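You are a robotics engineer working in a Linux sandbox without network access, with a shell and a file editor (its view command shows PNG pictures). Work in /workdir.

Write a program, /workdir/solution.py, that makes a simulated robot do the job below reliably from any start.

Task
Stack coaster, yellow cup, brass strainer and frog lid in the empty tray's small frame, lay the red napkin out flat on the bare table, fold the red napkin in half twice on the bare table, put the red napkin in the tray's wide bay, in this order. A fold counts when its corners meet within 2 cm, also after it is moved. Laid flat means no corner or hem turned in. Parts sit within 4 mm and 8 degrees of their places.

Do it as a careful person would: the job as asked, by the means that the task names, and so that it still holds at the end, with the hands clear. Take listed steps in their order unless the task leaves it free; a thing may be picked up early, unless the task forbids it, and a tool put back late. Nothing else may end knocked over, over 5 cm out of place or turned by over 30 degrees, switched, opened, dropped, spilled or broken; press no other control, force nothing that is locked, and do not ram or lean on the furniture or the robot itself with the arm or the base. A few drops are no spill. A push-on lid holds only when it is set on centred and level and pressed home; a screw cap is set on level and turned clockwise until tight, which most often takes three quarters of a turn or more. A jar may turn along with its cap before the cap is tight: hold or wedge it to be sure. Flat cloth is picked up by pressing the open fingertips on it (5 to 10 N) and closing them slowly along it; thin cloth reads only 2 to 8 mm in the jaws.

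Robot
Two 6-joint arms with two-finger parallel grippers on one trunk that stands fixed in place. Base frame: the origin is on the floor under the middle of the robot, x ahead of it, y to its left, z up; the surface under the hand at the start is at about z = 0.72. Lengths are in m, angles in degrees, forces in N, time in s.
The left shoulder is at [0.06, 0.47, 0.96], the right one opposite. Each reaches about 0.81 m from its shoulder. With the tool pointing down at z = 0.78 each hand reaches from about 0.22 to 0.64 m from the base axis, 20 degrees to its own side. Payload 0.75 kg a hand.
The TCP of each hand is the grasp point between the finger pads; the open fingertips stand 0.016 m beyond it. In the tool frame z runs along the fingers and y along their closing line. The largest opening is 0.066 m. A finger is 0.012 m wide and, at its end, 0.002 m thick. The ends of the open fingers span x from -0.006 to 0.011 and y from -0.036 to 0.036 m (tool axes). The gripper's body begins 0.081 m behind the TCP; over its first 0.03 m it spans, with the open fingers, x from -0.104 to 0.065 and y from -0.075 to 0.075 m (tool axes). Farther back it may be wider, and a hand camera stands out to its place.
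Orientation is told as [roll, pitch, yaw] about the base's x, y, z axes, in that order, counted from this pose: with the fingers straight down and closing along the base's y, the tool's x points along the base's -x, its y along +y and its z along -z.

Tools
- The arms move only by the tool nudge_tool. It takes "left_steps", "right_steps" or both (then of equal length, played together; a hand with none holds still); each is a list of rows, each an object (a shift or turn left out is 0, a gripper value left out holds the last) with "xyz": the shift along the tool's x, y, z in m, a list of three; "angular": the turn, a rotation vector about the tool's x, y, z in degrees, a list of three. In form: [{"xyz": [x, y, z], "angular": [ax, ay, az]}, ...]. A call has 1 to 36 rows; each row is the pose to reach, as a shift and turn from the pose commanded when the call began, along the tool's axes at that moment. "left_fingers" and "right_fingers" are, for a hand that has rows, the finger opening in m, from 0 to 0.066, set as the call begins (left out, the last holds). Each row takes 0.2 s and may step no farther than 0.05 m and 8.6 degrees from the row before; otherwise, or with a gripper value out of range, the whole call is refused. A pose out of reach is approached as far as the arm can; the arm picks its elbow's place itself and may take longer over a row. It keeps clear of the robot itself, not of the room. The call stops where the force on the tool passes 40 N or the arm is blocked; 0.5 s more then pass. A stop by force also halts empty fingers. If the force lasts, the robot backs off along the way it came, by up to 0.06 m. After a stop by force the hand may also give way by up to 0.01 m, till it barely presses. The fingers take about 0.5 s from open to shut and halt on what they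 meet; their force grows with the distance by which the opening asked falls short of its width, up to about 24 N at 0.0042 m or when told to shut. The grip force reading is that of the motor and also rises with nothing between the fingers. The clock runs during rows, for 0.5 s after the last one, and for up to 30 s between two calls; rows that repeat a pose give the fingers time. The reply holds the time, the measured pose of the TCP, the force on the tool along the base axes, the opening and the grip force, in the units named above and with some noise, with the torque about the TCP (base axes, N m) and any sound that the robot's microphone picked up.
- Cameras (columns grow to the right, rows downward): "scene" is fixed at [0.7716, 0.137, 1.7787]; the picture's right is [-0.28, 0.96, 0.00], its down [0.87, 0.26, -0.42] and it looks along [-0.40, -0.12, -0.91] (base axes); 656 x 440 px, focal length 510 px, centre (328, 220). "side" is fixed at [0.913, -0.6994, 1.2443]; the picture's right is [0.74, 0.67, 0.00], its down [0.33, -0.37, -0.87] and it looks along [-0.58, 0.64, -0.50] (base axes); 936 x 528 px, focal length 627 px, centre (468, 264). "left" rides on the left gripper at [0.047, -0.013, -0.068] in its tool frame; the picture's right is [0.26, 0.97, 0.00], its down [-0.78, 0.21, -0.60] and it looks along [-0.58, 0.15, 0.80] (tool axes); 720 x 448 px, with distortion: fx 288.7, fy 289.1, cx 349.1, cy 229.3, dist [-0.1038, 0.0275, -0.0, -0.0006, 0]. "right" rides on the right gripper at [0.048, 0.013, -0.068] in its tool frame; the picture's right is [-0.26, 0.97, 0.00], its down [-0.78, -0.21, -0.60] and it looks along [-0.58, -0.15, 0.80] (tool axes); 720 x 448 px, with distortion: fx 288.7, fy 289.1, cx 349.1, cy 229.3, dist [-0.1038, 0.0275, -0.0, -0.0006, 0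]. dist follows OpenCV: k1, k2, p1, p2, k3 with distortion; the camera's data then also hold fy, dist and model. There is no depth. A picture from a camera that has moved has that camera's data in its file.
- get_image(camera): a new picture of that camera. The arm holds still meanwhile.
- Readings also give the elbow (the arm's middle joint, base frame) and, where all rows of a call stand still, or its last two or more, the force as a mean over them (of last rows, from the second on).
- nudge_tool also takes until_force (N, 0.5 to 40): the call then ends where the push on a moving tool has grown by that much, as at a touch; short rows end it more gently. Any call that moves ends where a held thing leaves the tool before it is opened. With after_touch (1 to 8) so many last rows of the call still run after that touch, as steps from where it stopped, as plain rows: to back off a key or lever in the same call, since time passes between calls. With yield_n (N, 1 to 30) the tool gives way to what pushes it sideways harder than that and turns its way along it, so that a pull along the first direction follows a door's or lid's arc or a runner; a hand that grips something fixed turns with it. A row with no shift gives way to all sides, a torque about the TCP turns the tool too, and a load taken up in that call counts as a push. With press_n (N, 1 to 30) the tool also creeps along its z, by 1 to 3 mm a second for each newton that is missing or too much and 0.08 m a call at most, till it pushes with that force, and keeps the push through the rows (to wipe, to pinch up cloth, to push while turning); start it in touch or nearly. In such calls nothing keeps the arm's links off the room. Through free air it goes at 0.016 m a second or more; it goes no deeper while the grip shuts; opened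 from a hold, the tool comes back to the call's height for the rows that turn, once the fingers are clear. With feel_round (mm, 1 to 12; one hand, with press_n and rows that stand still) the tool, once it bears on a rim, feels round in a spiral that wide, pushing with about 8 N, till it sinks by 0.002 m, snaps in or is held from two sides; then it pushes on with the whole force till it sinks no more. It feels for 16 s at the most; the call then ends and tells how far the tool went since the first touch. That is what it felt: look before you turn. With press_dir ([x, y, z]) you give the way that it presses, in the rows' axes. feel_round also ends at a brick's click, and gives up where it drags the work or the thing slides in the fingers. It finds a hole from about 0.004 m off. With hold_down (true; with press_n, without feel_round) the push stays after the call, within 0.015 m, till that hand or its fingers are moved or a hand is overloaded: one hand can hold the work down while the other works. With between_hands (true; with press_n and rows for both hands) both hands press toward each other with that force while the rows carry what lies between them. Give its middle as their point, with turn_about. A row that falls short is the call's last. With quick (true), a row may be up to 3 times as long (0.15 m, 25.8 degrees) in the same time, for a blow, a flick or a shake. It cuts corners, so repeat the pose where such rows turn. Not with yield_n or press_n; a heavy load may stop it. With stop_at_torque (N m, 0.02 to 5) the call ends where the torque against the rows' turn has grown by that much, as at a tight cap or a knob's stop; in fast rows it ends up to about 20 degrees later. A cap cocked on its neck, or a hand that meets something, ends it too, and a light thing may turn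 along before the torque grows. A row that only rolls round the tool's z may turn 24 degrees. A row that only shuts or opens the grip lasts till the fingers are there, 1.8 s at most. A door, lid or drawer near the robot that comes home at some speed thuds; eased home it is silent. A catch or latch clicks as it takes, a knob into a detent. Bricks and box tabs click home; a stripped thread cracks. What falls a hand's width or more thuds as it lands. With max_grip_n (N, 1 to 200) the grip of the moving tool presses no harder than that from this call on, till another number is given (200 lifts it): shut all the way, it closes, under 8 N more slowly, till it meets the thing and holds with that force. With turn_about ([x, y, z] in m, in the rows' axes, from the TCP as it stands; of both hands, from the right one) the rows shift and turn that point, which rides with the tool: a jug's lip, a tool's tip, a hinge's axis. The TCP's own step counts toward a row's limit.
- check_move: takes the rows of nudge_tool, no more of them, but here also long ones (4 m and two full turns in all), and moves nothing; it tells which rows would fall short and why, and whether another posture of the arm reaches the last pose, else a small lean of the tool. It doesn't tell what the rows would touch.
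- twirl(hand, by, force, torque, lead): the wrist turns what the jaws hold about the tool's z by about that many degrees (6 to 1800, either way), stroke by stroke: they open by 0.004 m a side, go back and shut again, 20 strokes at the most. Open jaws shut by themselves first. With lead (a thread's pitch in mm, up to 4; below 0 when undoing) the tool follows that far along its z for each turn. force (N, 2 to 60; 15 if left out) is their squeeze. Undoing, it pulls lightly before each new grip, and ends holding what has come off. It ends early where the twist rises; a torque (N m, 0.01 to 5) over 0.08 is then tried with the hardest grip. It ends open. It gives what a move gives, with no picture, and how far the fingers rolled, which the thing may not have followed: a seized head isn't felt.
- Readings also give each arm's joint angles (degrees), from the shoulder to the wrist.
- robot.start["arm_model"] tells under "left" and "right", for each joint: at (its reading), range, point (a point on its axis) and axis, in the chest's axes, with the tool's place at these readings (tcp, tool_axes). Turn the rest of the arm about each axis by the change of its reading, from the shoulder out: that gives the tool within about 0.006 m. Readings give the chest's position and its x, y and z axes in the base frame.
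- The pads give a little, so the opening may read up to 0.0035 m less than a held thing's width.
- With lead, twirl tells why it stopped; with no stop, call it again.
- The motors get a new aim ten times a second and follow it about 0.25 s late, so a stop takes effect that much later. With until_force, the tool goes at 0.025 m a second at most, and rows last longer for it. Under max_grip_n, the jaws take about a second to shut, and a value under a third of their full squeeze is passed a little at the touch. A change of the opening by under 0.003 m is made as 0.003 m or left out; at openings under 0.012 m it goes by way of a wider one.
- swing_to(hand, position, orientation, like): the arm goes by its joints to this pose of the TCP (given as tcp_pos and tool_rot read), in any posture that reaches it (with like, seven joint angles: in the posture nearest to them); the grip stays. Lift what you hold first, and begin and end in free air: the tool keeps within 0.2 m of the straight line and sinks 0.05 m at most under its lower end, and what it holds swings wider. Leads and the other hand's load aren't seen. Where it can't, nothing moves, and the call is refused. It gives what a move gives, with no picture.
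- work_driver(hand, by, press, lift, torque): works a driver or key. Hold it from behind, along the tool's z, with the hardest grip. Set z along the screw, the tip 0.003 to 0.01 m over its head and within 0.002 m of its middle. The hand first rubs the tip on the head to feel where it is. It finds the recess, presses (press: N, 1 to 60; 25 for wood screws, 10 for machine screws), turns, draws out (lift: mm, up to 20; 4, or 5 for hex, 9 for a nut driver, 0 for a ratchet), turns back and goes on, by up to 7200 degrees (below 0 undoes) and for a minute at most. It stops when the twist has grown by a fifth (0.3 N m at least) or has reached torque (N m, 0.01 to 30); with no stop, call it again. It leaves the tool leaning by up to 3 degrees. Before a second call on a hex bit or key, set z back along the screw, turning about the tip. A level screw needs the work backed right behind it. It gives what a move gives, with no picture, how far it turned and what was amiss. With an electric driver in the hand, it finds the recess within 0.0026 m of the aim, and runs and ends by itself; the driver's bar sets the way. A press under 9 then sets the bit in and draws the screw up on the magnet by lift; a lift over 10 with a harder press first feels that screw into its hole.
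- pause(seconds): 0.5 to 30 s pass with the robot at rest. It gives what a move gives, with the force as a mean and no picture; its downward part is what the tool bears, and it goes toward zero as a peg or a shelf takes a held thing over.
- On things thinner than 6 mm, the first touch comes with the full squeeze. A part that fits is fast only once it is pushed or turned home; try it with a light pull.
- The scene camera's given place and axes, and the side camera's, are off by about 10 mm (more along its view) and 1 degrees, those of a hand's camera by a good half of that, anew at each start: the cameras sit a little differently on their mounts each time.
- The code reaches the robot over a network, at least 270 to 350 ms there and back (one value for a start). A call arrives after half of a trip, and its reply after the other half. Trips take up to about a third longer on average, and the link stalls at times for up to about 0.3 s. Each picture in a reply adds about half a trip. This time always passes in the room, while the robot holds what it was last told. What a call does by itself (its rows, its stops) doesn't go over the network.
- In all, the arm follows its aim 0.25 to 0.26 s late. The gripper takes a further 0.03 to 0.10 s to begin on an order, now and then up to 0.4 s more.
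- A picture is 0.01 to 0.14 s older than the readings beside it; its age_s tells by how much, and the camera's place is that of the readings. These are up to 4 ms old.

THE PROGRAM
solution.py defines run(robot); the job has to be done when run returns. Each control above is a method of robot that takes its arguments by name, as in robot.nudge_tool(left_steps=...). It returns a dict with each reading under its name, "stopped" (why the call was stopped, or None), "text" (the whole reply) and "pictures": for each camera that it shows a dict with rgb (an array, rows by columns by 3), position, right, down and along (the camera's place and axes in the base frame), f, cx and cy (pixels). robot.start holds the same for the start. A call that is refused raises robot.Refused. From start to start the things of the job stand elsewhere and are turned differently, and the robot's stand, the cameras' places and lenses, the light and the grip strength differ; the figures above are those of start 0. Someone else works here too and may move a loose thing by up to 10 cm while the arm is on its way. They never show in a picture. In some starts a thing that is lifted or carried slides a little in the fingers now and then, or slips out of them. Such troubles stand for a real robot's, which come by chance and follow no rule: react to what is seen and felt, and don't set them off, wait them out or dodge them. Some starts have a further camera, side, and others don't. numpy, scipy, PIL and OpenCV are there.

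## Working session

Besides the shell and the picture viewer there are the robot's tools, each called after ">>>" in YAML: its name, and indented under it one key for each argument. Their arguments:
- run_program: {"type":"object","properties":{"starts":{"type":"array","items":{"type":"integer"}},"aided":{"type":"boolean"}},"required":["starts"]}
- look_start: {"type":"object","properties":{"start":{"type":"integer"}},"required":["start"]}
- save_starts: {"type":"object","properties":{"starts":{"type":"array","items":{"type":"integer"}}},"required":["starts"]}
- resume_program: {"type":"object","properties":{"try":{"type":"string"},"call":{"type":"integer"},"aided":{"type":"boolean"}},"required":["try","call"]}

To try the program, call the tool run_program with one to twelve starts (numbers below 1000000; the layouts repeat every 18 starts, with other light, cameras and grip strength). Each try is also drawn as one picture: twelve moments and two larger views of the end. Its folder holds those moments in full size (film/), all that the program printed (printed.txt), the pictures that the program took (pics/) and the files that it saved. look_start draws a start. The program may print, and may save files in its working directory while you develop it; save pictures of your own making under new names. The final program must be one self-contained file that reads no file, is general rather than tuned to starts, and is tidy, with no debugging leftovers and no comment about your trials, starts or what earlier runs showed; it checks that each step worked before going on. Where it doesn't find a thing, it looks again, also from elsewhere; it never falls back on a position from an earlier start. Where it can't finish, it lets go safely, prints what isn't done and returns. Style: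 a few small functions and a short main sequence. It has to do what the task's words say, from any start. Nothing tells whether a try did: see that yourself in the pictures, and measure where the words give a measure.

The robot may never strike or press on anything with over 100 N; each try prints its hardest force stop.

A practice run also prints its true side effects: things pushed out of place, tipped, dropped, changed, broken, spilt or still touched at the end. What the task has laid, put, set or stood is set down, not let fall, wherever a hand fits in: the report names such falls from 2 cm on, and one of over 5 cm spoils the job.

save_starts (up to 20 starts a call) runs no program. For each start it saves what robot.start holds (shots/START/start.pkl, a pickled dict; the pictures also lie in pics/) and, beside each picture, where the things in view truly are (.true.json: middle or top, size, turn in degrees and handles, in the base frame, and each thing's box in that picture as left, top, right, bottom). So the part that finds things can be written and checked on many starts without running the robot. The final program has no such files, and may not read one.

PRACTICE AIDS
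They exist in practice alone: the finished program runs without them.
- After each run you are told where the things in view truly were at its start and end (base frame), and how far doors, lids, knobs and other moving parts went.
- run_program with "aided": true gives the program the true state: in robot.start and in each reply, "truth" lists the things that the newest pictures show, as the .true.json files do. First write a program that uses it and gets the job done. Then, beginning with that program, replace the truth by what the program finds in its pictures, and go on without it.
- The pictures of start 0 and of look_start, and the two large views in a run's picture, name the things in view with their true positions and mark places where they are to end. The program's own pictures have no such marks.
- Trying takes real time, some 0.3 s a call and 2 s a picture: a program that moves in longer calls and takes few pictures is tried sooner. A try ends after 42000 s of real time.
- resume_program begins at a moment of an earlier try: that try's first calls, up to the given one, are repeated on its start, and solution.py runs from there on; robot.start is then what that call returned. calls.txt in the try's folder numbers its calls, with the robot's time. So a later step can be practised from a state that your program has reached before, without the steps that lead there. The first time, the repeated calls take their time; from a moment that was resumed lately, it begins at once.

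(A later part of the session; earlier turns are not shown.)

```bash
cd /workdir && ls && wc -l src/*.py dev/hooks.py dev/x7.py dev/x8.py && grep RES runs/070_start*/dev.txt | cut -c1-220
```

```text
__pycache__
bak
build.sh
dev
pics
r.sh
res.sh
runs
shots
show.sh
solution.py
src
start0
tmp
  100 src/a_base.py
   85 src/b1_room.py
  232 src/b2_robot.py
  254 src/c_vision.py
  129 src/d_survey.py
  197 src/e_stack.py
  140 dev/hooks.py
   79 dev/x7.py
   25 dev/x8.py
 1241 total
runs/070_start0/dev.txt:RES cal 0.63 [[-5, 3], [-2, 1], [-5, 4], [-5, 3], [-5, 3], [-5, 2]]
runs/070_start0/dev.txt:RES   there True 1.0 [-1.0, 1.0, 0.0]
runs/070_start0/dev.txt:RES   there True 1.0 [-0.9, 0.6, 0.0]
runs/070_start0/dev.txt:RES take coaster True l -106 -10 0.0532 34
runs/070_start0/dev.txt:RES   inhand [0.8, 1.5, -0.2] [0.1 0.3 0.7] vs true [0.3, 0.3, 1.3]
runs/070_start0/dev.txt:RES   inhand [-0.4, 1.2, 2.5] [ 0.1  5.1 -0.1] vs true [-0.2, 1.3, 3.9]
runs/070_start0/dev.txt:RES set True 0 [-5.4, 0.5, -2.6]
runs/070_start0/dev.txt:RES seated False [-5.9, -2.6, 1.5] [-0.5  0.2  0. ] TRUE [-2, 1, 0] 0 0.0
runs/070_start0/dev.txt:RES   there True 0.65 [-4.6, -5.9, 1.5]
runs/070_start0/dev.txt:RES   there True 0.62 [-4.7, -5.5, 1.5]
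runs/070_start0/dev.txt:RES take coaster True l 0 5 0.0532 60
runs/070_start0/dev.txt:RES   inhand [0.0, -1.8, 0.5] [-0.3 -3.5 -0.2] vs true [-4.2, -4.4, 3.4]
runs/070_start0/dev.txt:RES   inhand [0.4, -0.6, -1.4] [0.2 3.6 0.1] vs true [-4.6, -5.1, 3.7]
runs/070_start0/dev.txt:RES set True 0 [3.3, -5.5, -0.5]
runs/070_start0/dev.txt:RES seated False [2.7, -2.7, 4.4] [-0.8 -0.9 -0.3] TRUE [7, 2, 0] 3 0.0
runs/070_start0/dev.txt:RES   there True 0.73 [-4.7, -9.0, 4.4]
runs/070_start0/dev.txt:RES   there True 0.73 [-4.4, -9.3, 4.4]
runs/070_start0/dev.txt:RES take coaster True l 0 5 0.0532 84
runs/070_start0/dev.txt:RES   inhand [-0.6, -1.8, 1.3] [1.4 1.8 1.1] vs true [-6.1, -9.7, 5.4]
runs/070_start0/dev.txt:RES   inhand [0.7, 1.1, -2.0] [-0.2 -2.4 -0.5] vs true [-4.5, -8.2, 4.6]
runs/070_start0/dev.txt:RES set True 0 [0.0, -8.7, 0.7]
runs/070_start0/dev.txt:RES seated False [-0.4, -1.5, 5.3] [-0.3  0.1 -0.6] TRUE [4, 1, 0] 3 -1.0
runs/070_start0/dev.txt:RES   there False 0.4 [-4.9, -1.7, 5.3]
runs/070_start0/dev.txt:RES take coaster False l -1 5 0.0659 102
runs/070_start0/dev.txt:RES again [-8.4, -9.8, -6.0]
runs/070_start0/dev.txt:RES   there True 0.54 [-9.9, -10.6, -6.0]
runs/070_start0/dev.txt:RES   there True 0.58 [-11.1, -10.3, -6.0]
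runs/070_start0/dev.txt:RES take coaster False l -1 5 0.0659 114
runs/070_start0/dev.txt:RES again [-8.3, -8.7, -6.0]
runs/070_start0/dev.txt:RES   there True 0.54 [-9.5, -11.7, -6.0]
runs/070_start0/dev.txt:RES   there True 0.54 [-10.8, -11.4, -6.0]
runs/070_start0/dev.txt:RES take coaster True l 0 5 0.0575 126
runs/070_start0/dev.txt:RES   inhand [-2.7, 1.6, -1.8] [-2.3 -1.5  1.1] vs true [-21.1, -3.0, 2.2]
runs/070_start0/dev.txt:RES   inhand [-0.2, 1.1, -2.6] [-0.9  1.2  0. ] vs true [-18.2, -4.1, 2.1]
runs/070_start0/dev.txt:RES set True 0 [0.6, -1.9, -4.8]
runs/070_start0/dev.txt:RES seated False [6.0, -3.6, 6.8] [-0.4  1.9 -0.3] TRUE [19, 6, 4] 0 0.0
runs/070_start0/dev.txt:RES Trouble the coaster does not sit in its place
runs/070_start1/dev.txt:RES cal 0.69 [[3, 5], [9, 4], [4, 8], [5, 7], [5, 6], [5, 4]]
runs/070_start1/dev.txt:RES   there True 0.98 [-0.5, 1.4, 0.0]
runs/070_start1/dev.txt:RES   there True 0.75 [-0.3, 1.0, 0.0]
runs/070_start1/dev.txt:RES take coaster True l 18 45 0.0534 33
runs/070_start1/dev.txt:RES   inhand [4.9, -0.1, -2.1] [-0.6  0.9  0.9] vs true [0.5, -1.4, -1.6]
runs/070_start1/dev.txt:RES   inhand [0.6, -0.2, 0.8] [-1.4 -0.4  0.9] vs true [1.5, -0.6, -0.4]
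runs/070_start1/dev.txt:RES set True 1 [0.9, 0.3, -2.3]
runs/070_start1/dev.txt:RES seated False [3.4, 2.0, 0.9] [-0.4 -1.1  0.8] TRUE [-2, -5, 0] 4 10.0
runs/070_start1/dev.txt:RES   there True 0.48 [4.5, 7.0, 0.9]
runs/070_start1/dev.txt:RES   there True 0.58 [4.0, 5.0, 0.9]
runs/070_start1/dev.txt:RES take coaster True l 1 5 0.0536 59
runs/070_start1/dev.txt:RES   inhand [0.1, 3.1, 0.1] [-0.   1.9  2.2] vs true [4.8, 5.2, 1.5]
runs/070_start1/dev.txt:RES   inhand [-0.2, -1.9, 1.2] [-0.   1.9  0.2] vs true [5.2, 4.4, 2.2]
runs/070_start1/dev.txt:RES set True 1 [7.1, 5.0, -0.8]
runs/070_start1/dev.txt:RES seated False [4.8, 3.6, 1.4] [ 4.6 -4.4  0.5] TRUE [2, 2, 0] 3 -4.0
runs/070_start1/dev.txt:RES   there True 0.67 [4.1, 0.9, 1.4]
runs/070_start1/dev.txt:RES   there True 0.65 [3.7, 1.4, 1.4]
runs/070_start1/dev.txt:RES take coaster True l 1 5 0.0534 85
runs/070_start1/dev.txt:RES   inhand [2.3, -2.0, 0.4] [-4.1  5.7  0.6] vs true [4.3, 2.3, 7.7]
runs/070_start1/dev.txt:RES   inhand [0.7, 1.1, -1.3] [-1.8 -1.3 -0.8] vs true [5.7, 2.7, 2.2]
runs/070_start1/dev.txt:RES set True 1 [6.0, -6.8, -3.3]
runs/070_start1/dev.txt:RES seated False [3.7, -3.8, 2.7] [ 1.4 -3.3  1.1] TRUE [1, -2, 0] 0 0.0
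runs/070_start1/dev.txt:RES   there True 0.73 [3.3, -5.9, 2.7]
runs/070_start1/dev.txt:RES   there True 0.79 [3.2, -6.0, 2.7]
runs/070_start1/dev.txt:RES take coaster True l 2 5 0.0534 108
runs/070_start1/dev.txt:RES   inhand [1.6, -0.3, -1.8] [-0.4  5.1 -0. ] vs true [5.0, -7.1, 5.1]
runs/070_start1/dev.txt:RES   inhand [0.0, 0.1, 1.6] [0.1 2.5 0.4] vs true [5.2, -7.3, 5.3]
runs/070_start1/dev.txt:RES set True 1 [2.6, -8.2, -1.2]
runs/070_start1/dev.txt:RES seated False [-3.9, 2.0, 2.8] [ 0.9  0.8 -0.5] TRUE [-3, -2, 0] 0 0.0
runs/070_start1/dev.txt:RES   there True 0.75 [-0.2, 2.8, 2.8]
runs/070_start1/dev.txt:RES   there True 0.62 [-0.1, 2.9, 2.8]
runs/070_start1/dev.txt:RES take coaster True l 0 5 0.0534 133
runs/070_start1/dev.txt:RES   inhand [-2.9, -1.1, 3.0] [-0.7 -0.2 -0.5] vs true [-4.4, 0.9, 6.5]
runs/070_start1/dev.txt:RES   inhand [-4.8, 2.0, 4.6] [-0.7  0.  -0.8] vs true [-9.8, 3.5, 10.8]
runs/070_start1/dev.txt:RES set True 1 [-5.0, -8.0, 1.4]
runs/070_start1/dev.txt:RES seated False [1.3, -1.5, 4.5] [-3.  -2.1  0. ] TRUE [5, -9, 4] 0 3.0
runs/070_start1/dev.txt:RES   there True 0.5 [-2.6, 12.9, 0.5]
runs/070_start1/dev.txt:RES   there False 0.4 [-2.7, 11.8, 0.5]
runs/070_start1/dev.txt:RES take coaster False l 1 5 0.0661 153
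runs/070_start1/dev.txt:RES again [-2.8, -10.3, -10.0]
runs/070_start1/dev.txt:RES Trouble the coaster does not sit in its place
runs/070_start12/dev.txt:RES cal 0.66 [[3, -6], [-1, -8], [3, -7], [0, -7], [0, -5], [0, -7]]
runs/070_start12/dev.txt:RES   there True 0.98 [-2.6, -2.4, 0.0]
runs/070_start12/dev.txt:RES   there True 1.0 [-2.2, -3.2, 0.0]
runs/070_start12/dev.txt:RES take coaster True l -131 -30 0.0531 34
runs/070_start12/dev.txt:RES set False -1 [155.8, 18.3, -6.0]
runs/070_start12/dev.txt:RES again [-1.0, -0.0, 0.0]
runs/070_start12/dev.txt:RES   there True 1.0 [-0.3, -0.0, 0.0]
runs/070_start12/dev.txt:RES   there True 0.65 [-0.7, -0.1, 0.0]
runs/070_start12/dev.txt:RES take coaster True l 39 15 0.0533 47
runs/070_start12/dev.txt:RES   inhand [-1.5, 2.4, 4.5] [ 0.  -0.6  0.8] vs true [-1.1, -0.9, 3.5]
runs/070_start12/dev.txt:RES   inhand [-0.9, 2.1, 0.7] [-0.1  4.5  0. ] vs true [-2.5, 1.4, 4.8]
runs/070_start12/dev.txt:RES set True -1 [-0.2, -4.1, 4.5]
runs/070_start12/dev.txt:RES seated False [-1.6, -4.1, 3.5] [-0.1 -0.4 -0.5] TRUE [-1, 0, 0] 0 -1.0
runs/070_start12/dev.txt:RES   there True 0.73 [-1.8, -4.3, 3.5]
runs/070_start12/dev.txt:RES   there True 0.94 [-1.4, -3.9, 3.5]
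runs/070_start12/dev.txt:RES take coaster True l -1 5 0.0533 73
runs/070_start12/dev.txt:RES   inhand [-3.8, 0.9, 2.3] [-1.1 -1.8 -0. ] vs true [-5.0, -3.9, 5.4]
runs/070_start12/dev.txt:RES   inhand [-0.3, 1.5, 4.1] [-0.7  4.3 -0.3] vs true [-6.7, -2.6, 10.4]
runs/070_start12/dev.txt:RES set True -1 [7.2, -3.2, 3.6]
runs/070_start12/dev.txt:RES seated True [-0.1, -1.5, -2.5] [-0.3 -0.7  0.1] TRUE [9, 0, 0] 3 2.0
runs/070_start12/dev.txt:RES   there True 0.83 [0.0, -3.4, 0.0]
runs/070_start12/dev.txt:RES   there True 0.67 [0.4, -3.4, 0.0]
runs/070_start12/dev.txt:RES take cup True l -24 25 0.0533 98
runs/070_start12/dev.txt:RES   inhand [-2.8, -0.7, 2.1] [ 3.4 -2.7  0. ] vs true [1.9, 0.2, 1.7]
runs/070_start12/dev.txt:RES   inhand [-1.5, 1.0, 0.1] [-0.3  1.3  0. ] vs true [1.2, -2.0, 3.4]
runs/070_start12/dev.txt:RES set True -59 [-1.4, 0.8, -0.7]
runs/070_start12/dev.txt:RES seated False [1.5, -2.3, 3.4] [-0.6  0.1  0. ] TRUE [-1, 2, 2] 6 
runs/070_start12/dev.txt:RES   there True 0.73 [0.7, -3.6, 1.4]
runs/070_start12/dev.txt:RES   there True 0.69 [1.5, -3.7, 1.4]
runs/070_start12/dev.txt:RES take cup True l -19 5 0.0527 123
runs/070_start12/dev.txt:RES   inhand [-0.3, 1.0, 2.9] [-0.9  1.3  0. ] vs true [1.1, -3.0, 5.3]
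runs/070_start12/dev.txt:RES   inhand [-1.5, 0.4, 0.2] [1.2 2.  0. ] vs true [1.5, -2.2, 5.6]
runs/070_start12/dev.txt:RES set True -19 [3.4, -0.9, -1.9]
runs/070_start12/dev.txt:RES seated False [4.8, -2.9, -2.4] [ 0.7 -2.1  0. ] TRUE [1, 0, 1] 3 
runs/070_start12/dev.txt:RES   there True 0.71 [2.3, -2.9, -3.4]
runs/070_start12/dev.txt:RES   there True 0.75 [2.9, -2.9, -3.4]
runs/070_start12/dev.txt:RES take cup True l -19 5 0.0531 149
runs/070_start12/dev.txt:RES   inhand [-2.1, -1.2, 6.4] [-0.1 -0.5  0. ] vs true [1.3, -3.3, 2.0]
runs/070_start12/dev.txt:RES   inhand [-1.0, 0.0, 0.1] [-0.3  0.7  0. ] vs true [1.8, -3.4, 3.5]
runs/070_start12/dev.txt:RES set True -19 [-3.2, 0.3, 0.3]
runs/070_start12/dev.txt:RES seated True [-1.7, -1.9, 1.7] [-0.1  0.2  0. ] TRUE [-3, 2, -3] 8 
runs/070_start12/dev.txt:RES   there True 1.0 [0.4, -2.8, 0.0]
runs/070_start12/dev.txt:RES   there True 1.0 [0.7, -2.8, 0.0]
runs/070_start12/dev.txt:RES take strainer True l -35 5 0.0509 175
runs/070_start12/dev.txt:RES   inhand [2.5, 0.2, 0.3] [ 0.  -0.3  0. ] vs true [1.5, -3.0, 0.7]
runs/070_start12/dev.txt:RES   inhand [-0.7, 0.7, 0.5] [ 2.4 -2.2  0. ] vs true [1.6, -2.3, 2.3]
runs/070_start12/dev.txt:RES set True -19 [2.1, -2.7, 3.8]
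runs/070_start12/dev.txt:RES seated False [-3.5, -2.0, -5.0] [-2.1 -0.9  0. ] TRUE [-1, 0, -2] 8 
runs/070_start12/dev.txt:RES   there True 0.44 [-7.0, -3.6, -3.0]
runs/070_start12/dev.txt:RES   there False 0.4 [-5.8, -3.6, -3.0]
runs/070_start12/dev.txt:RES take strainer False l -10 5 0.0661 195
runs/070_start12/dev.txt:RES find_again Trouble cannot find the strainer
runs/070_start12/dev.txt:RES Trouble cannot find the strainer
runs/070_start2/dev.txt:RES cal 0.68 [[4, -3], [6, -3], [6, -3], [4, -3], [4, -4], [4, -4]]
runs/070_start2/dev.txt:RES   there True 0.62 [-0.4, 0.8, 0.0]
runs/070_start2/dev.txt:RES drag True [-84.6, -50.8, 0.0]
runs/070_start2/dev.txt:RES again [1.3, 0.3, 0.0]
runs/070_start2/dev.txt:RES   there True 1.0 [0.1, 0.5, 0.0]
runs/070_start2/dev.txt:RES   there True 0.83 [-0.1, 1.0, 0.0]
runs/070_start2/dev.txt:RES take coaster True l -38 25 0.0541 41
runs/070_start2/dev.txt:RES set False -180 [172.9, -2.5, -6.0]
runs/070_start2/dev.txt:RES again [1.4, -0.2, 0.0]
runs/070_start2/dev.txt:RES   there True 1.0 [0.1, 0.0, 0.0]
runs/070_start2/dev.txt:RES   there True 0.9 [0.2, 0.0, 0.0]
runs/070_start2/dev.txt:RES take coaster True l -37 20 0.0532 54
runs/070_start2/dev.txt:RES   inhand [-0.0, -3.3, 0.2] [-0.3 -0.7 -0.3] vs true [0.1, -0.1, 0.1]
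runs/070_start2/dev.txt:RES   inhand [-0.0, -0.6, 1.2] [-0.9 -1.  -0.6] vs true [-0.8, 0.1, 1.6]
runs/070_start2/dev.txt:RES set True 0 [-2.9, -11.1, 1.7]
runs/070_start2/dev.txt:RES seated False [-6.0, -1.2, 0.3] [-1.3 -1.4  0.3] TRUE [0, 1, 0] 0 2.0
runs/070_start2/dev.txt:RES   there True 0.58 [-6.8, -1.5, 0.3]
runs/070_start2/dev.txt:RES   there True 0.44 [-7.5, -2.0, 0.3]
runs/070_start2/dev.txt:RES take coaster True l 0 5 0.0538 80
runs/070_start2/dev.txt:RES   inhand [-1.2, 2.9, 3.2] [ 0.  -1.   0.7] vs true [-9.9, -1.9, 5.4]
runs/070_start2/dev.txt:RES   inhand [-0.4, -0.3, 0.1] [5.1 4.3 1.3] vs true [-9.9, -2.1, 5.3]
runs/070_start2/dev.txt:RES set True 0 [12.8, 4.2, 0.6]
runs/070_start2/dev.txt:RES seated False [4.1, 3.4, 5.4] [-0.7  0.2 -0.2] TRUE [17, -2, 0] 3 0.0
runs/070_start2/dev.txt:RES   there True 0.9 [-13.4, 6.6, 5.4]
runs/070_start2/dev.txt:RES   there True 0.75 [-13.0, 6.7, 5.4]
runs/070_start2/dev.txt:RES take coaster True l 0 5 0.0532 106
runs/070_start2/dev.txt:RES   inhand [-0.9, -0.4, 2.7] [0.5 4.2 0.4] vs true [-12.4, 5.6, 9.3]
runs/070_start2/dev.txt:RES   inhand [-2.6, -0.0, 8.7] [0.6 2.8 1.2] vs true [-14.7, 4.9, 19.2]
runs/070_start2/dev.txt:RES set True 0 [0.8, -1.4, 5.5]
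runs/070_start2/dev.txt:RES seated False [-1.6, 0.1, 1.2] [ 0.5  0.4 -0.9] TRUE [-17, 1, 0] 3 -18.0
runs/070_start2/dev.txt:RES   there False 0.25 [15.0, -0.9, 1.2]
runs/070_start2/dev.txt:RES take coaster False l -1 5 0.0659 124
runs/070_start2/dev.txt:RES again [12.3, 9.5, -6.0]
runs/070_start2/dev.txt:RES Trouble the coaster does not sit in its place
runs/070_start4/dev.txt:RES cal 0.61 [[-5, 2], [0, 1], [-5, 5], [-4, 3], [-5, 2], [-3, 1]]
runs/070_start4/dev.txt:RES   there True 1.0 [0.3, 1.9, 0.0]
runs/070_start4/dev.txt:RES   there True 0.96 [-0.0, 2.3, 0.0]
runs/070_start4/dev.txt:RES take coaster True l 29 5 0.0534 34
runs/070_start4/dev.txt:RES   inhand [-1.0, -2.0, 6.8] [0.2 0.8 0.7] vs true [-0.5, -2.2, 7.3]
runs/070_start4/dev.txt:RES   inhand [-2.3, -4.4, -2.5] [-0.6  1.4 -0.1] vs true [-2.8, -6.4, 5.0]
runs/070_start4/dev.txt:RES set True 1 [6.7, -2.4, 0.5]
runs/070_start4/dev.txt:RES seated False [-3.9, -0.7, -0.6] [-0.  -0.5 -0.6] TRUE [7, 7, 4] 0 -2.0
runs/070_start4/dev.txt:RES   there True 0.5 [-10.3, -9.4, -4.6]
runs/070_start4/dev.txt:RES   there True 0.52 [-10.4, -8.1, -4.6]
runs/070_start4/dev.txt:RES take coaster False l 0 5 0.0656 60
runs/070_start9/dev.txt:RES cal 0.65 [[2, -1], [-2, -4], [4, -3], [1, -3], [0, -2], [0, -2]]
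runs/070_start9/dev.txt:RES   there False 0.33 [0.7, -2.1, 0.0]
runs/070_start9/dev.txt:RES drag False [-145.5, -84.5, 0.0]
```

```bash
cd /workdir && cat src/a_base.py src/b1_room.py src/b2_robot.py
```

```text
"""Stacks a guest tea set in its tray, then lays out, folds and stows the napkin.

The scene camera finds things and checks each step; the hand cameras calibrate the arms
and measure close up. A hand's pose is that of the point between its fingertips.
Lengths are in metres and angles in degrees unless a comment says otherwise.
"""
import copy

import cv2
import numpy as np
from scipy import ndimage
from scipy.optimize import least_squares
from scipy.spatial.transform import Rotation

TABLE = 0.72                 # height of the table top
TIP = 0.016                  # fingertips beyond the TCP
OPEN = 0.066                 # largest finger opening
UP = np.array([0.0, 0.0, 1.0])


class Trouble(Exception):
    """A step that could not be done."""


# ---------------------------------------------------------------- geometry

def turn(vector):
    """Rotation matrix of a rotation vector in radians."""
    return cv2.Rodrigues(np.asarray(vector, float))[0]


def frame(rotation=np.eye(3), position=(0, 0, 0)):
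    pose = np.eye(4)
    pose[:3, :3], pose[:3, 3] = rotation, position
    return pose


def level(position, yaw=0.0):
    return frame(turn(UP * np.radians(yaw)), position)


def hand_pose(tip, yaw=0.0, lean=0.0):
    """Fingers down, closing across the heading yaw and leaning toward it."""
    return level(tip, yaw) @ frame(turn([0, -np.radians(lean), 0]) @ np.diag([-1.0, 1, -1]))


def aimed(target, yaw, lean, away):
    """A hand pose at a distance from the target, which then shows clear of the fingers in its camera."""
    return hand_pose(target, yaw, lean) @ frame(position=[0.3 * away - 0.014, 0, -away])


def shifted(pose, by):
    return frame(position=by) @ pose


def nudged(pose, change):
    """The pose after a shift and a turn (radians) about its own origin."""
    return frame(turn(change[3:]) @ pose[:3, :3], pose[:3, 3] + change[:3])


def apply(pose, points):
    return np.asarray(points) @ pose[:3, :3].T + pose[:3, 3]


def gap(a, b):
    """Shift and rotation vector (radians) from pose a to pose b, in base axes."""
    return b[:3, 3] - a[:3, 3], Rotation.from_matrix(b[:3, :3] @ a[:3, :3].T).as_rotvec()


def between(a, b, share):
    shift, spin = gap(a, b)
    return frame(turn(spin * share) @ a[:3, :3], a[:3, 3] + shift * share)


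def norm(v):
    return np.linalg.norm(v, axis=-1)


def dot(a, b):
    return np.sum(a * b, axis=-1)


def unit(v):
    return v / (norm(v)[..., None] + 1e-12)


def heading(v):
    return np.degrees(np.arctan2(v[1], v[0]))


def toward(yaw):
    return np.array([np.cos(np.radians(yaw)), np.sin(np.radians(yaw)), 0.0])


def wrap(angle, period=360):
    return (angle + period / 2) % period - period / 2


def at_height(point, height):
    return np.array([point[0], point[1], TABLE + height])


# ---------------------------------------------------------------- keeping clear

def hand_balls():
    """Balls that enclose a hand, fingers first: x, y, z and radius in its frame, and the side it opens to."""
    fingers = [(0, side * r / 2, -back, r, side) for back, r in ((.03, .009), (.055, .015), (.08, .021))
               for side in (-1, 1)]
    rail = [(x, y, -.11, .017, 0) for x in (-.015, .015) for y in (-.06, -.03, 0, .03, .06)]
    camera = [(x, y, -.093, .016, 0) for x in (.04, .053) for y in (-.012, .012)]
    rest = [(-.05, 0, -.125, .025, 0), (-.085, 0, -.125, .028, 0), (-.085, 0, -.15, .025, 0),
            (0, 0, -.15, .04, 0), (0, 0, -.19, .04, 0)]
    return np.array(fingers + rail + camera + rest)


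class Room:
    """What the arms must keep clear of, and how far poses fail to."""

    BALLS = hand_balls()
    RADII = np.r_[BALLS[:, 3], [.04] * 5]
    MARGIN = 0.007

    def __init__(self):
        self.boxes = {}
        self.put("platform", [-.04, 0, .81], [.2, .62, .035])

    def put(self, name, middle, half, yaw=0.0):
        self.boxes[name] = (level(middle, yaw), np.array(half))

    def top_near(self, point, radius):
        """The height of the tallest thing on the table within a radius of a point."""
        return max([TABLE] + [pose[2, 3] + half[2] for pose, half in self.boxes.values() if norm(
            np.maximum(np.abs((point - pose[:3, 3]) @ pose[:3, :2]) - half[:2], 0)) <= radius])

    def arm_strain(self, arm, poses, width):
        """For a stack of poses: the centres of the arm's balls, and by how much each limit is passed."""
        elbow, wrist, angles = arm.posture(poses)
        local = self.BALLS[:, :3] + np.outer(self.BALLS[:, 4], [0, width / 2, 0])
        hand = np.einsum("nij,kj->nki", poses[:, :3, :3], local) + poses[:, None, :3, 3]
        balls = np.hstack([hand, wrist[:, None] + (elbow - wrist)[:, None] * np.linspace(0, 1, 5)[:, None]])
        span = norm(wrist - arm.shoulder)[:, None]
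        over = [span - 0.57, 0.2 - span, (np.abs(angles) - [150, 118, 165]) / 500, (18 - angles[:, 1:2]) / 500,
                (TABLE + self.MARGIN + self.RADII - balls[..., 2])[:, 6:]]
        for pose, half in self.boxes.values():
            beyond = np.abs((balls - pose[:3, 3]) @ pose[:3, :3]) - half
            over.append(self.RADII + self.MARGIN - norm(np.maximum(beyond, 0)) - np.minimum(beyond.max(-1), 0))
        return balls, np.hstack(over)

    def strain(self, poses, widths):
        """By how much each limit is passed, for stacks of poses of one or both arms."""
        parts = [self.arm_strain(arm, poses[arm], widths[arm]) for arm in poses]
        over = [part[1] for part in parts]
        if len(parts) == 2:
            apart = norm(parts[0][0][:, :, None] - parts[1][0][:, None]) - self.RADII - self.RADII[:, None]
            over.append(1.5 * self.MARGIN - apart.min(-1))
        return np.maximum(np.hstack(over), 0)

    def ease(self, goals, widths, give, change=None):
        """Poses near the goals that pass no limit, the change that leads to them and the strain left.

        give tells, for each arm that may yield, how readily it does: the shift, then the turns
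        about its heading, its closing line and the vertical.
        """
        scale = np.concatenate([np.r_[[g[0]] * 3, np.radians(g[1:])] for g in give.values()])
        last = np.zeros(len(scale)) if change is None else change
        change, probes = last, np.vstack([np.zeros(len(scale)), np.eye(len(scale)) * 0.01])

        def varied(changes):
            poses = {arm: np.repeat(goal[None], len(changes), 0) for arm, goal in goals.items()}
            for arm, part in zip(give, np.split(changes * scale, len(give), 1)):
                axes = level([0, 0, 0], heading(goals[arm][:3, 1]) - 90)[:3, :3]
                tilt, spin = (Rotation.from_rotvec(part[:, 3:] * share @ axes.T) for share in ([1, 1, 0], [0, 0, 1]))
                poses[arm][:, :3, :3] = (spin * tilt).as_matrix() @ goals[arm][:3, :3]
                poses[arm][:, :3, 3] += part[:, :3]
            return poses

        for count in range(30):
            over = self.strain(varied(change + probes), widths) / 0.001
            slope = (over[1:] - over[0]) / 0.01
            step = np.linalg.solve(slope @ slope.T + np.eye(len(scale)), -slope @ over[0] - change + 0.5 * last)
            if norm(step) < 0.01:
                break
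            change = change + step / max(1, norm(step) / (0.5 * 0.85 ** count))
        poses = varied(change[None])
        return {arm: poses[arm][0] for arm in give}, change, self.strain(poses, widths).max()


# ---------------------------------------------------------------- the robot

# How readily a hand yields, as Room.ease takes it.
FREE = (0.01, 15, 15, 15)    # empty, in the air
HELD = (0, 15, 20, 15)       # with cloth in its fingers
LEVEL = (0, 0, 15, 4)        # both fingertips at one height


class Arm:
    """Kinematics of one arm, with its lag and the errors that its readings do not show."""

    JOINTS = [0, 1, 3, 4, 5, 6]
    # Spread of the errors: joint zeros (radians), base shift, camera shift and turn.
    SPREAD = np.array([.012, .008, .008, .04, .04, .05] + [.006] * 3 + [.004] * 3 + [.008] * 3)
    # How far friction lets each joint trail its command.
    PLAY = np.radians([.25, .7, .45, .2, .3, .25])

    def __init__(self, side, start):
        model, chest = start["arm_model"][side], np.array(start["chest position"])
        self.side = side
        self.zero = np.radians(model["at"])[self.JOINTS]
        self.limits = np.radians(model["range"])[self.JOINTS]
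        self.points = np.array(model["point"])[self.JOINTS] + chest
        self.axes = unit(np.array(model["axis"])[self.JOINTS])
        tool = Rotation.from_matrix(np.array(model["tool_axes"]).T).as_matrix()
        self.tool = frame(tool, model["tcp"] + chest) @ frame(position=UP * TIP)
        self.shoulder = self.points[1]
        self.error, self.wood = np.zeros(len(self.SPREAD)), None
        self.note(start)
        self.sent, self.play = self.joints, np.zeros(6)

    def note(self, reply):
        angles = Rotation.from_euler("xyz", reply[self.side + "_tool_rot"], degrees=True)
        tcp = frame(angles.as_matrix() @ np.diag([-1.0, 1, -1]), reply[self.side + "_tcp_pos"])
        self.read = tcp @ frame(position=UP * TIP)
        self.joints = self.solve(self.read, np.radians(reply[self.side + "_joint angles"])[self.JOINTS])[0]
        self.width = reply[self.side + "_grip_width"]

    def chain(self, joints):
        """The hand's pose, and a point and the axis of each joint."""
        pose, points, axes = np.eye(4), [], []
        for point, axis, angle in zip(self.points, self.axes, joints - self.zero):
            points.append(apply(pose, point))
            axes.append(pose[:3, :3] @ axis)
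            spin = turn(axis * angle)
            pose = pose @ frame(spin, point - spin @ point)
        return pose @ self.tool, np.array(points), np.array(axes)

    def solve(self, pose, joints):
        """Joint angles near the given ones for a pose, and how far they miss it."""
        for _ in range(25):
            now, points, axes = self.chain(joints)
            miss = np.concatenate(gap(now, pose))
            if norm(miss) < 2e-5:
                break
            slope = np.hstack([np.cross(axes, now[:3, 3] - points), axes]).T
            step = slope.T @ np.linalg.solve(slope @ slope.T + 1e-4 * np.eye(6), miss)
            joints = np.clip(joints + step / max(1, 2 * norm(step)), *self.limits.T)
        return joints, norm(miss)

    def posture(self, poses):
        """For a stack of hand poses: elbows, wrists, and the wrist's swing, bend and roll in degrees."""
        fingers = poses[:, :3, 2]
        wrist = poses[:, :3, 3] - 0.216 * fingers
        span = norm(wrist - self.shoulder)[:, None]
        out = (wrist - self.shoulder) / span
        hinge = unit(np.cross(UP, out))
        along = (span ** 2 + 0.306 ** 2 - 0.3 ** 2) / (2 * span)
        elbow = self.shoulder + out * along + np.cross(out, hinge) * np.sqrt(np.maximum(0.306 ** 2 - along ** 2, 0))
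        fore = unit(wrist - elbow)
        axis = unit(np.cross(fore, fingers))
        swing = np.arctan2(dot(np.cross(hinge, axis), fore), dot(hinge, axis))
        roll = np.arctan2(dot(np.cross(axis, poses[:, :3, 1]), fingers), dot(axis, poses[:, :3, 1]))
        return elbow, wrist, np.degrees([swing, np.arccos(np.clip(dot(fore, fingers), -1, 1)), roll]).T

    def halfway(self, a, b):
        """A pose between two, on the way round that the wrist can roll."""
        middle = between(a, b, 0.5)
        rolls = self.posture(np.array([a, middle, b]))[2][:, 2]
        return nudged(middle, np.r_[0, 0, 0, middle[:3, 2] * np.pi * (abs(rolls[1] - rolls[::2].mean()) > 90)])

    def true_pose(self, joints, error):
        return shifted(self.chain(joints + error[:6])[0], error[6:9])

    @property
    def pose(self):
        return self.true_pose(self.joints, self.error)

    @property
    def tip(self):
        return self.pose[:3, 3]

    def pressing(self, force):
        """The options that make a call press straight down."""
        return {"press_n": force, "press_dir": (-self.pose[2, :3]).tolist()}

    def outline(self):
        """Centres and radii of balls that cover the whole arm."""
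        elbow, wrist, _ = self.posture(self.pose[None])
        links = np.vstack([np.linspace(wrist[0], elbow[0], 12), np.linspace(elbow[0], self.shoulder, 10)])
        hand = Room.BALLS[:, :3] + np.outer(Room.BALLS[:, 4], [0, self.width / 2, 0])
        tips = [(0, side * self.width / 2, -back) for side in (-1, 1) for back in (.005, .017, .042)]
        return (np.vstack([apply(self.pose, np.vstack([hand, tips])), links]),
                np.r_[Room.BALLS[:, 3], [.005, .007, .012] * 2, [.03] * 12, [.045] * 10])

    def lead(self, poses):
        """Joint commands that take the hand truly through the poses, and their share of play."""
        joints, anchor, play, out = self.joints, self.joints, self.play, []
        for pose in poses:
            joints = self.solve(shifted(pose, -self.error[6:9]), joints + self.error[:6])[0] - self.error[:6]
            moved = np.abs(joints - anchor) > 0.001
            play = np.where(moved, self.PLAY * np.sign(joints - anchor), play)
            anchor = np.where(moved, joints, anchor)
            out.append((anchor + play, play))
        return out

    def row(self, joints):
        """The step from the last command to these joint angles, as nudge_tool takes it."""
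        step = np.linalg.inv(self.chain(self.sent)[0]) @ self.chain(joints)[0]
        step = frame(position=UP * TIP) @ step @ frame(position=-UP * TIP)
        return {"xyz": step[:3, 3].tolist(),
                "angular": Rotation.from_matrix(step[:3, :3]).as_rotvec(degrees=True).tolist()}


class Rig:
    """Both arms and the cameras."""

    def __init__(self, robot):
        self.robot = robot
        self.left, self.right = Arm("left", robot.start), Arm("right", robot.start)
        self.arms = (self.left, self.right)
        self.room, self.stand = Room(), Stand()

    def look(self, arm=None):
        """A new picture from a hand's camera, or else from the scene camera."""
        mount = arm or self.stand
        picture = self.robot.get_image(camera=mount.side)["pictures"][mount.side]
        return View(picture, mount, [other for other in self.arms if other is not arm])

    def ease(self, stations, give, grip=None, alone=False):
        """The stations, changed so as to keep clear and in reach, and the worst strain that is left."""
        eased, change, worst = [], None, 0.0
        widths = {arm: arm.width if grip is None or arm not in stations[0] else grip for arm in self.arms}
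        for goals in stations:
            others = {} if alone else now(self.arms)
            poses, change, strain = self.room.ease({**others, **goals}, widths, {arm: give for arm in goals}, change)
            eased.append(poses)
            worst = max(worst, strain)
        return eased, worst

    def steer(self, *stations, give=HELD, **options):
        """A move on which the hands turn aside as far as they must."""
        way = fill([now(stations[0]), *stations], 0.04, 12)
        way, strain = self.ease(way, give, options.get("grip"))
        if strain > Room.MARGIN:
            raise Trouble("no clear way for the arms")
        return self.move(*way, **options)

    def travel(self, goals, over=0.13, give=FREE, speed=0.2, **options):
        """Takes the hands up to a height over the table, across and down to their goals."""
        def raised(pose):
            return shifted(pose, UP * max(0, TABLE + over - pose[2, 3]))

        first, last = ({arm: raised(poses[arm]) for arm in goals} for poses in (now(goals), goals))
        halfway = {arm: arm.halfway(first[arm], last[arm]) for arm in goals}
        return self.steer(first, halfway, last, goals, give=give, speed=speed, **options)

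    def move(self, *stations, speed=0.14, grip=None, free=True, **options):
        """Takes the hands through stations, each a pose for every moving arm. True unless stopped.

        What a free move misses, the next one makes up for; not so where a touch may hold it back.
        """
        arms = list(stations[0])
        dense = fill([now(arms), *stations], 0.2 * speed, 5.0)
        plans = {arm: arm.lead([station[arm] for station in dense]) for arm in arms}
        for first in range(0, len(dense), 36):
            part = {arm: plan[first:first + 36] for arm, plan in plans.items()}
            if not self.send({arm: [arm.row(q) for q, _ in plan] for arm, plan in part.items()}, grip, options):
                return False
            for arm, plan in part.items():
                arm.sent, arm.play = plan[-1]
        for arm in arms:
            if free:
                arm.sent = arm.joints + arm.play
        return True

    def send(self, rows, grip, options):
        call = dict(options)
        for arm in rows:
            call[arm.side + "_steps"] = rows[arm]
            if grip is not None:
                call[arm.side + "_fingers"] = float(grip)
        reply = self.robot.nudge_tool(**call)
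        short = bool(reply["stopped"]) or "out of reach" in reply["text"]
        for arm in self.arms:
            arm.note(reply)
            if arm in rows and (short or "press_n" in options):
                arm.sent = arm.joints + arm.play
        return not short

    def settle(self, goals, within=0.001, tries=3):
        """Repeats the move until the hands stand at their goals."""
        for _ in range(tries):
            if all(norm(arm.tip - goal[:3, 3]) < within for arm, goal in goals.items()):
                break
            self.move(goals, speed=0.05)

    def stay(self, arms, rows=1, grip=None, **options):
        self.send({arm: [{"xyz": [0, 0, 0]}] * rows for arm in arms}, grip, options)

    def press(self, arm, force, rows, grip=None, **options):
        self.stay([arm], rows, grip, **arm.pressing(force), **options)


def now(arms):
    return {arm: arm.pose for arm in arms}


def lifted(poses, height):
    return {arm: shifted(pose, UP * height) for arm, pose in poses.items()}


def fill(stations, shift, spin):
    """The stations after the first, with more between them so that no step exceeds shift or spin."""
    dense = []
    for last, goals in zip(stations, stations[1:]):
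        gaps = [gap(last[arm], goals[arm]) for arm in goals]
        count = max(1, int(np.ceil(max(max(norm(s) / shift, np.degrees(norm(r)) / spin) for s, r in gaps))))
        dense += [{arm: between(last[arm], goals[arm], (k + 1) / count) for arm in goals} for k in range(count)]
    return dense
```

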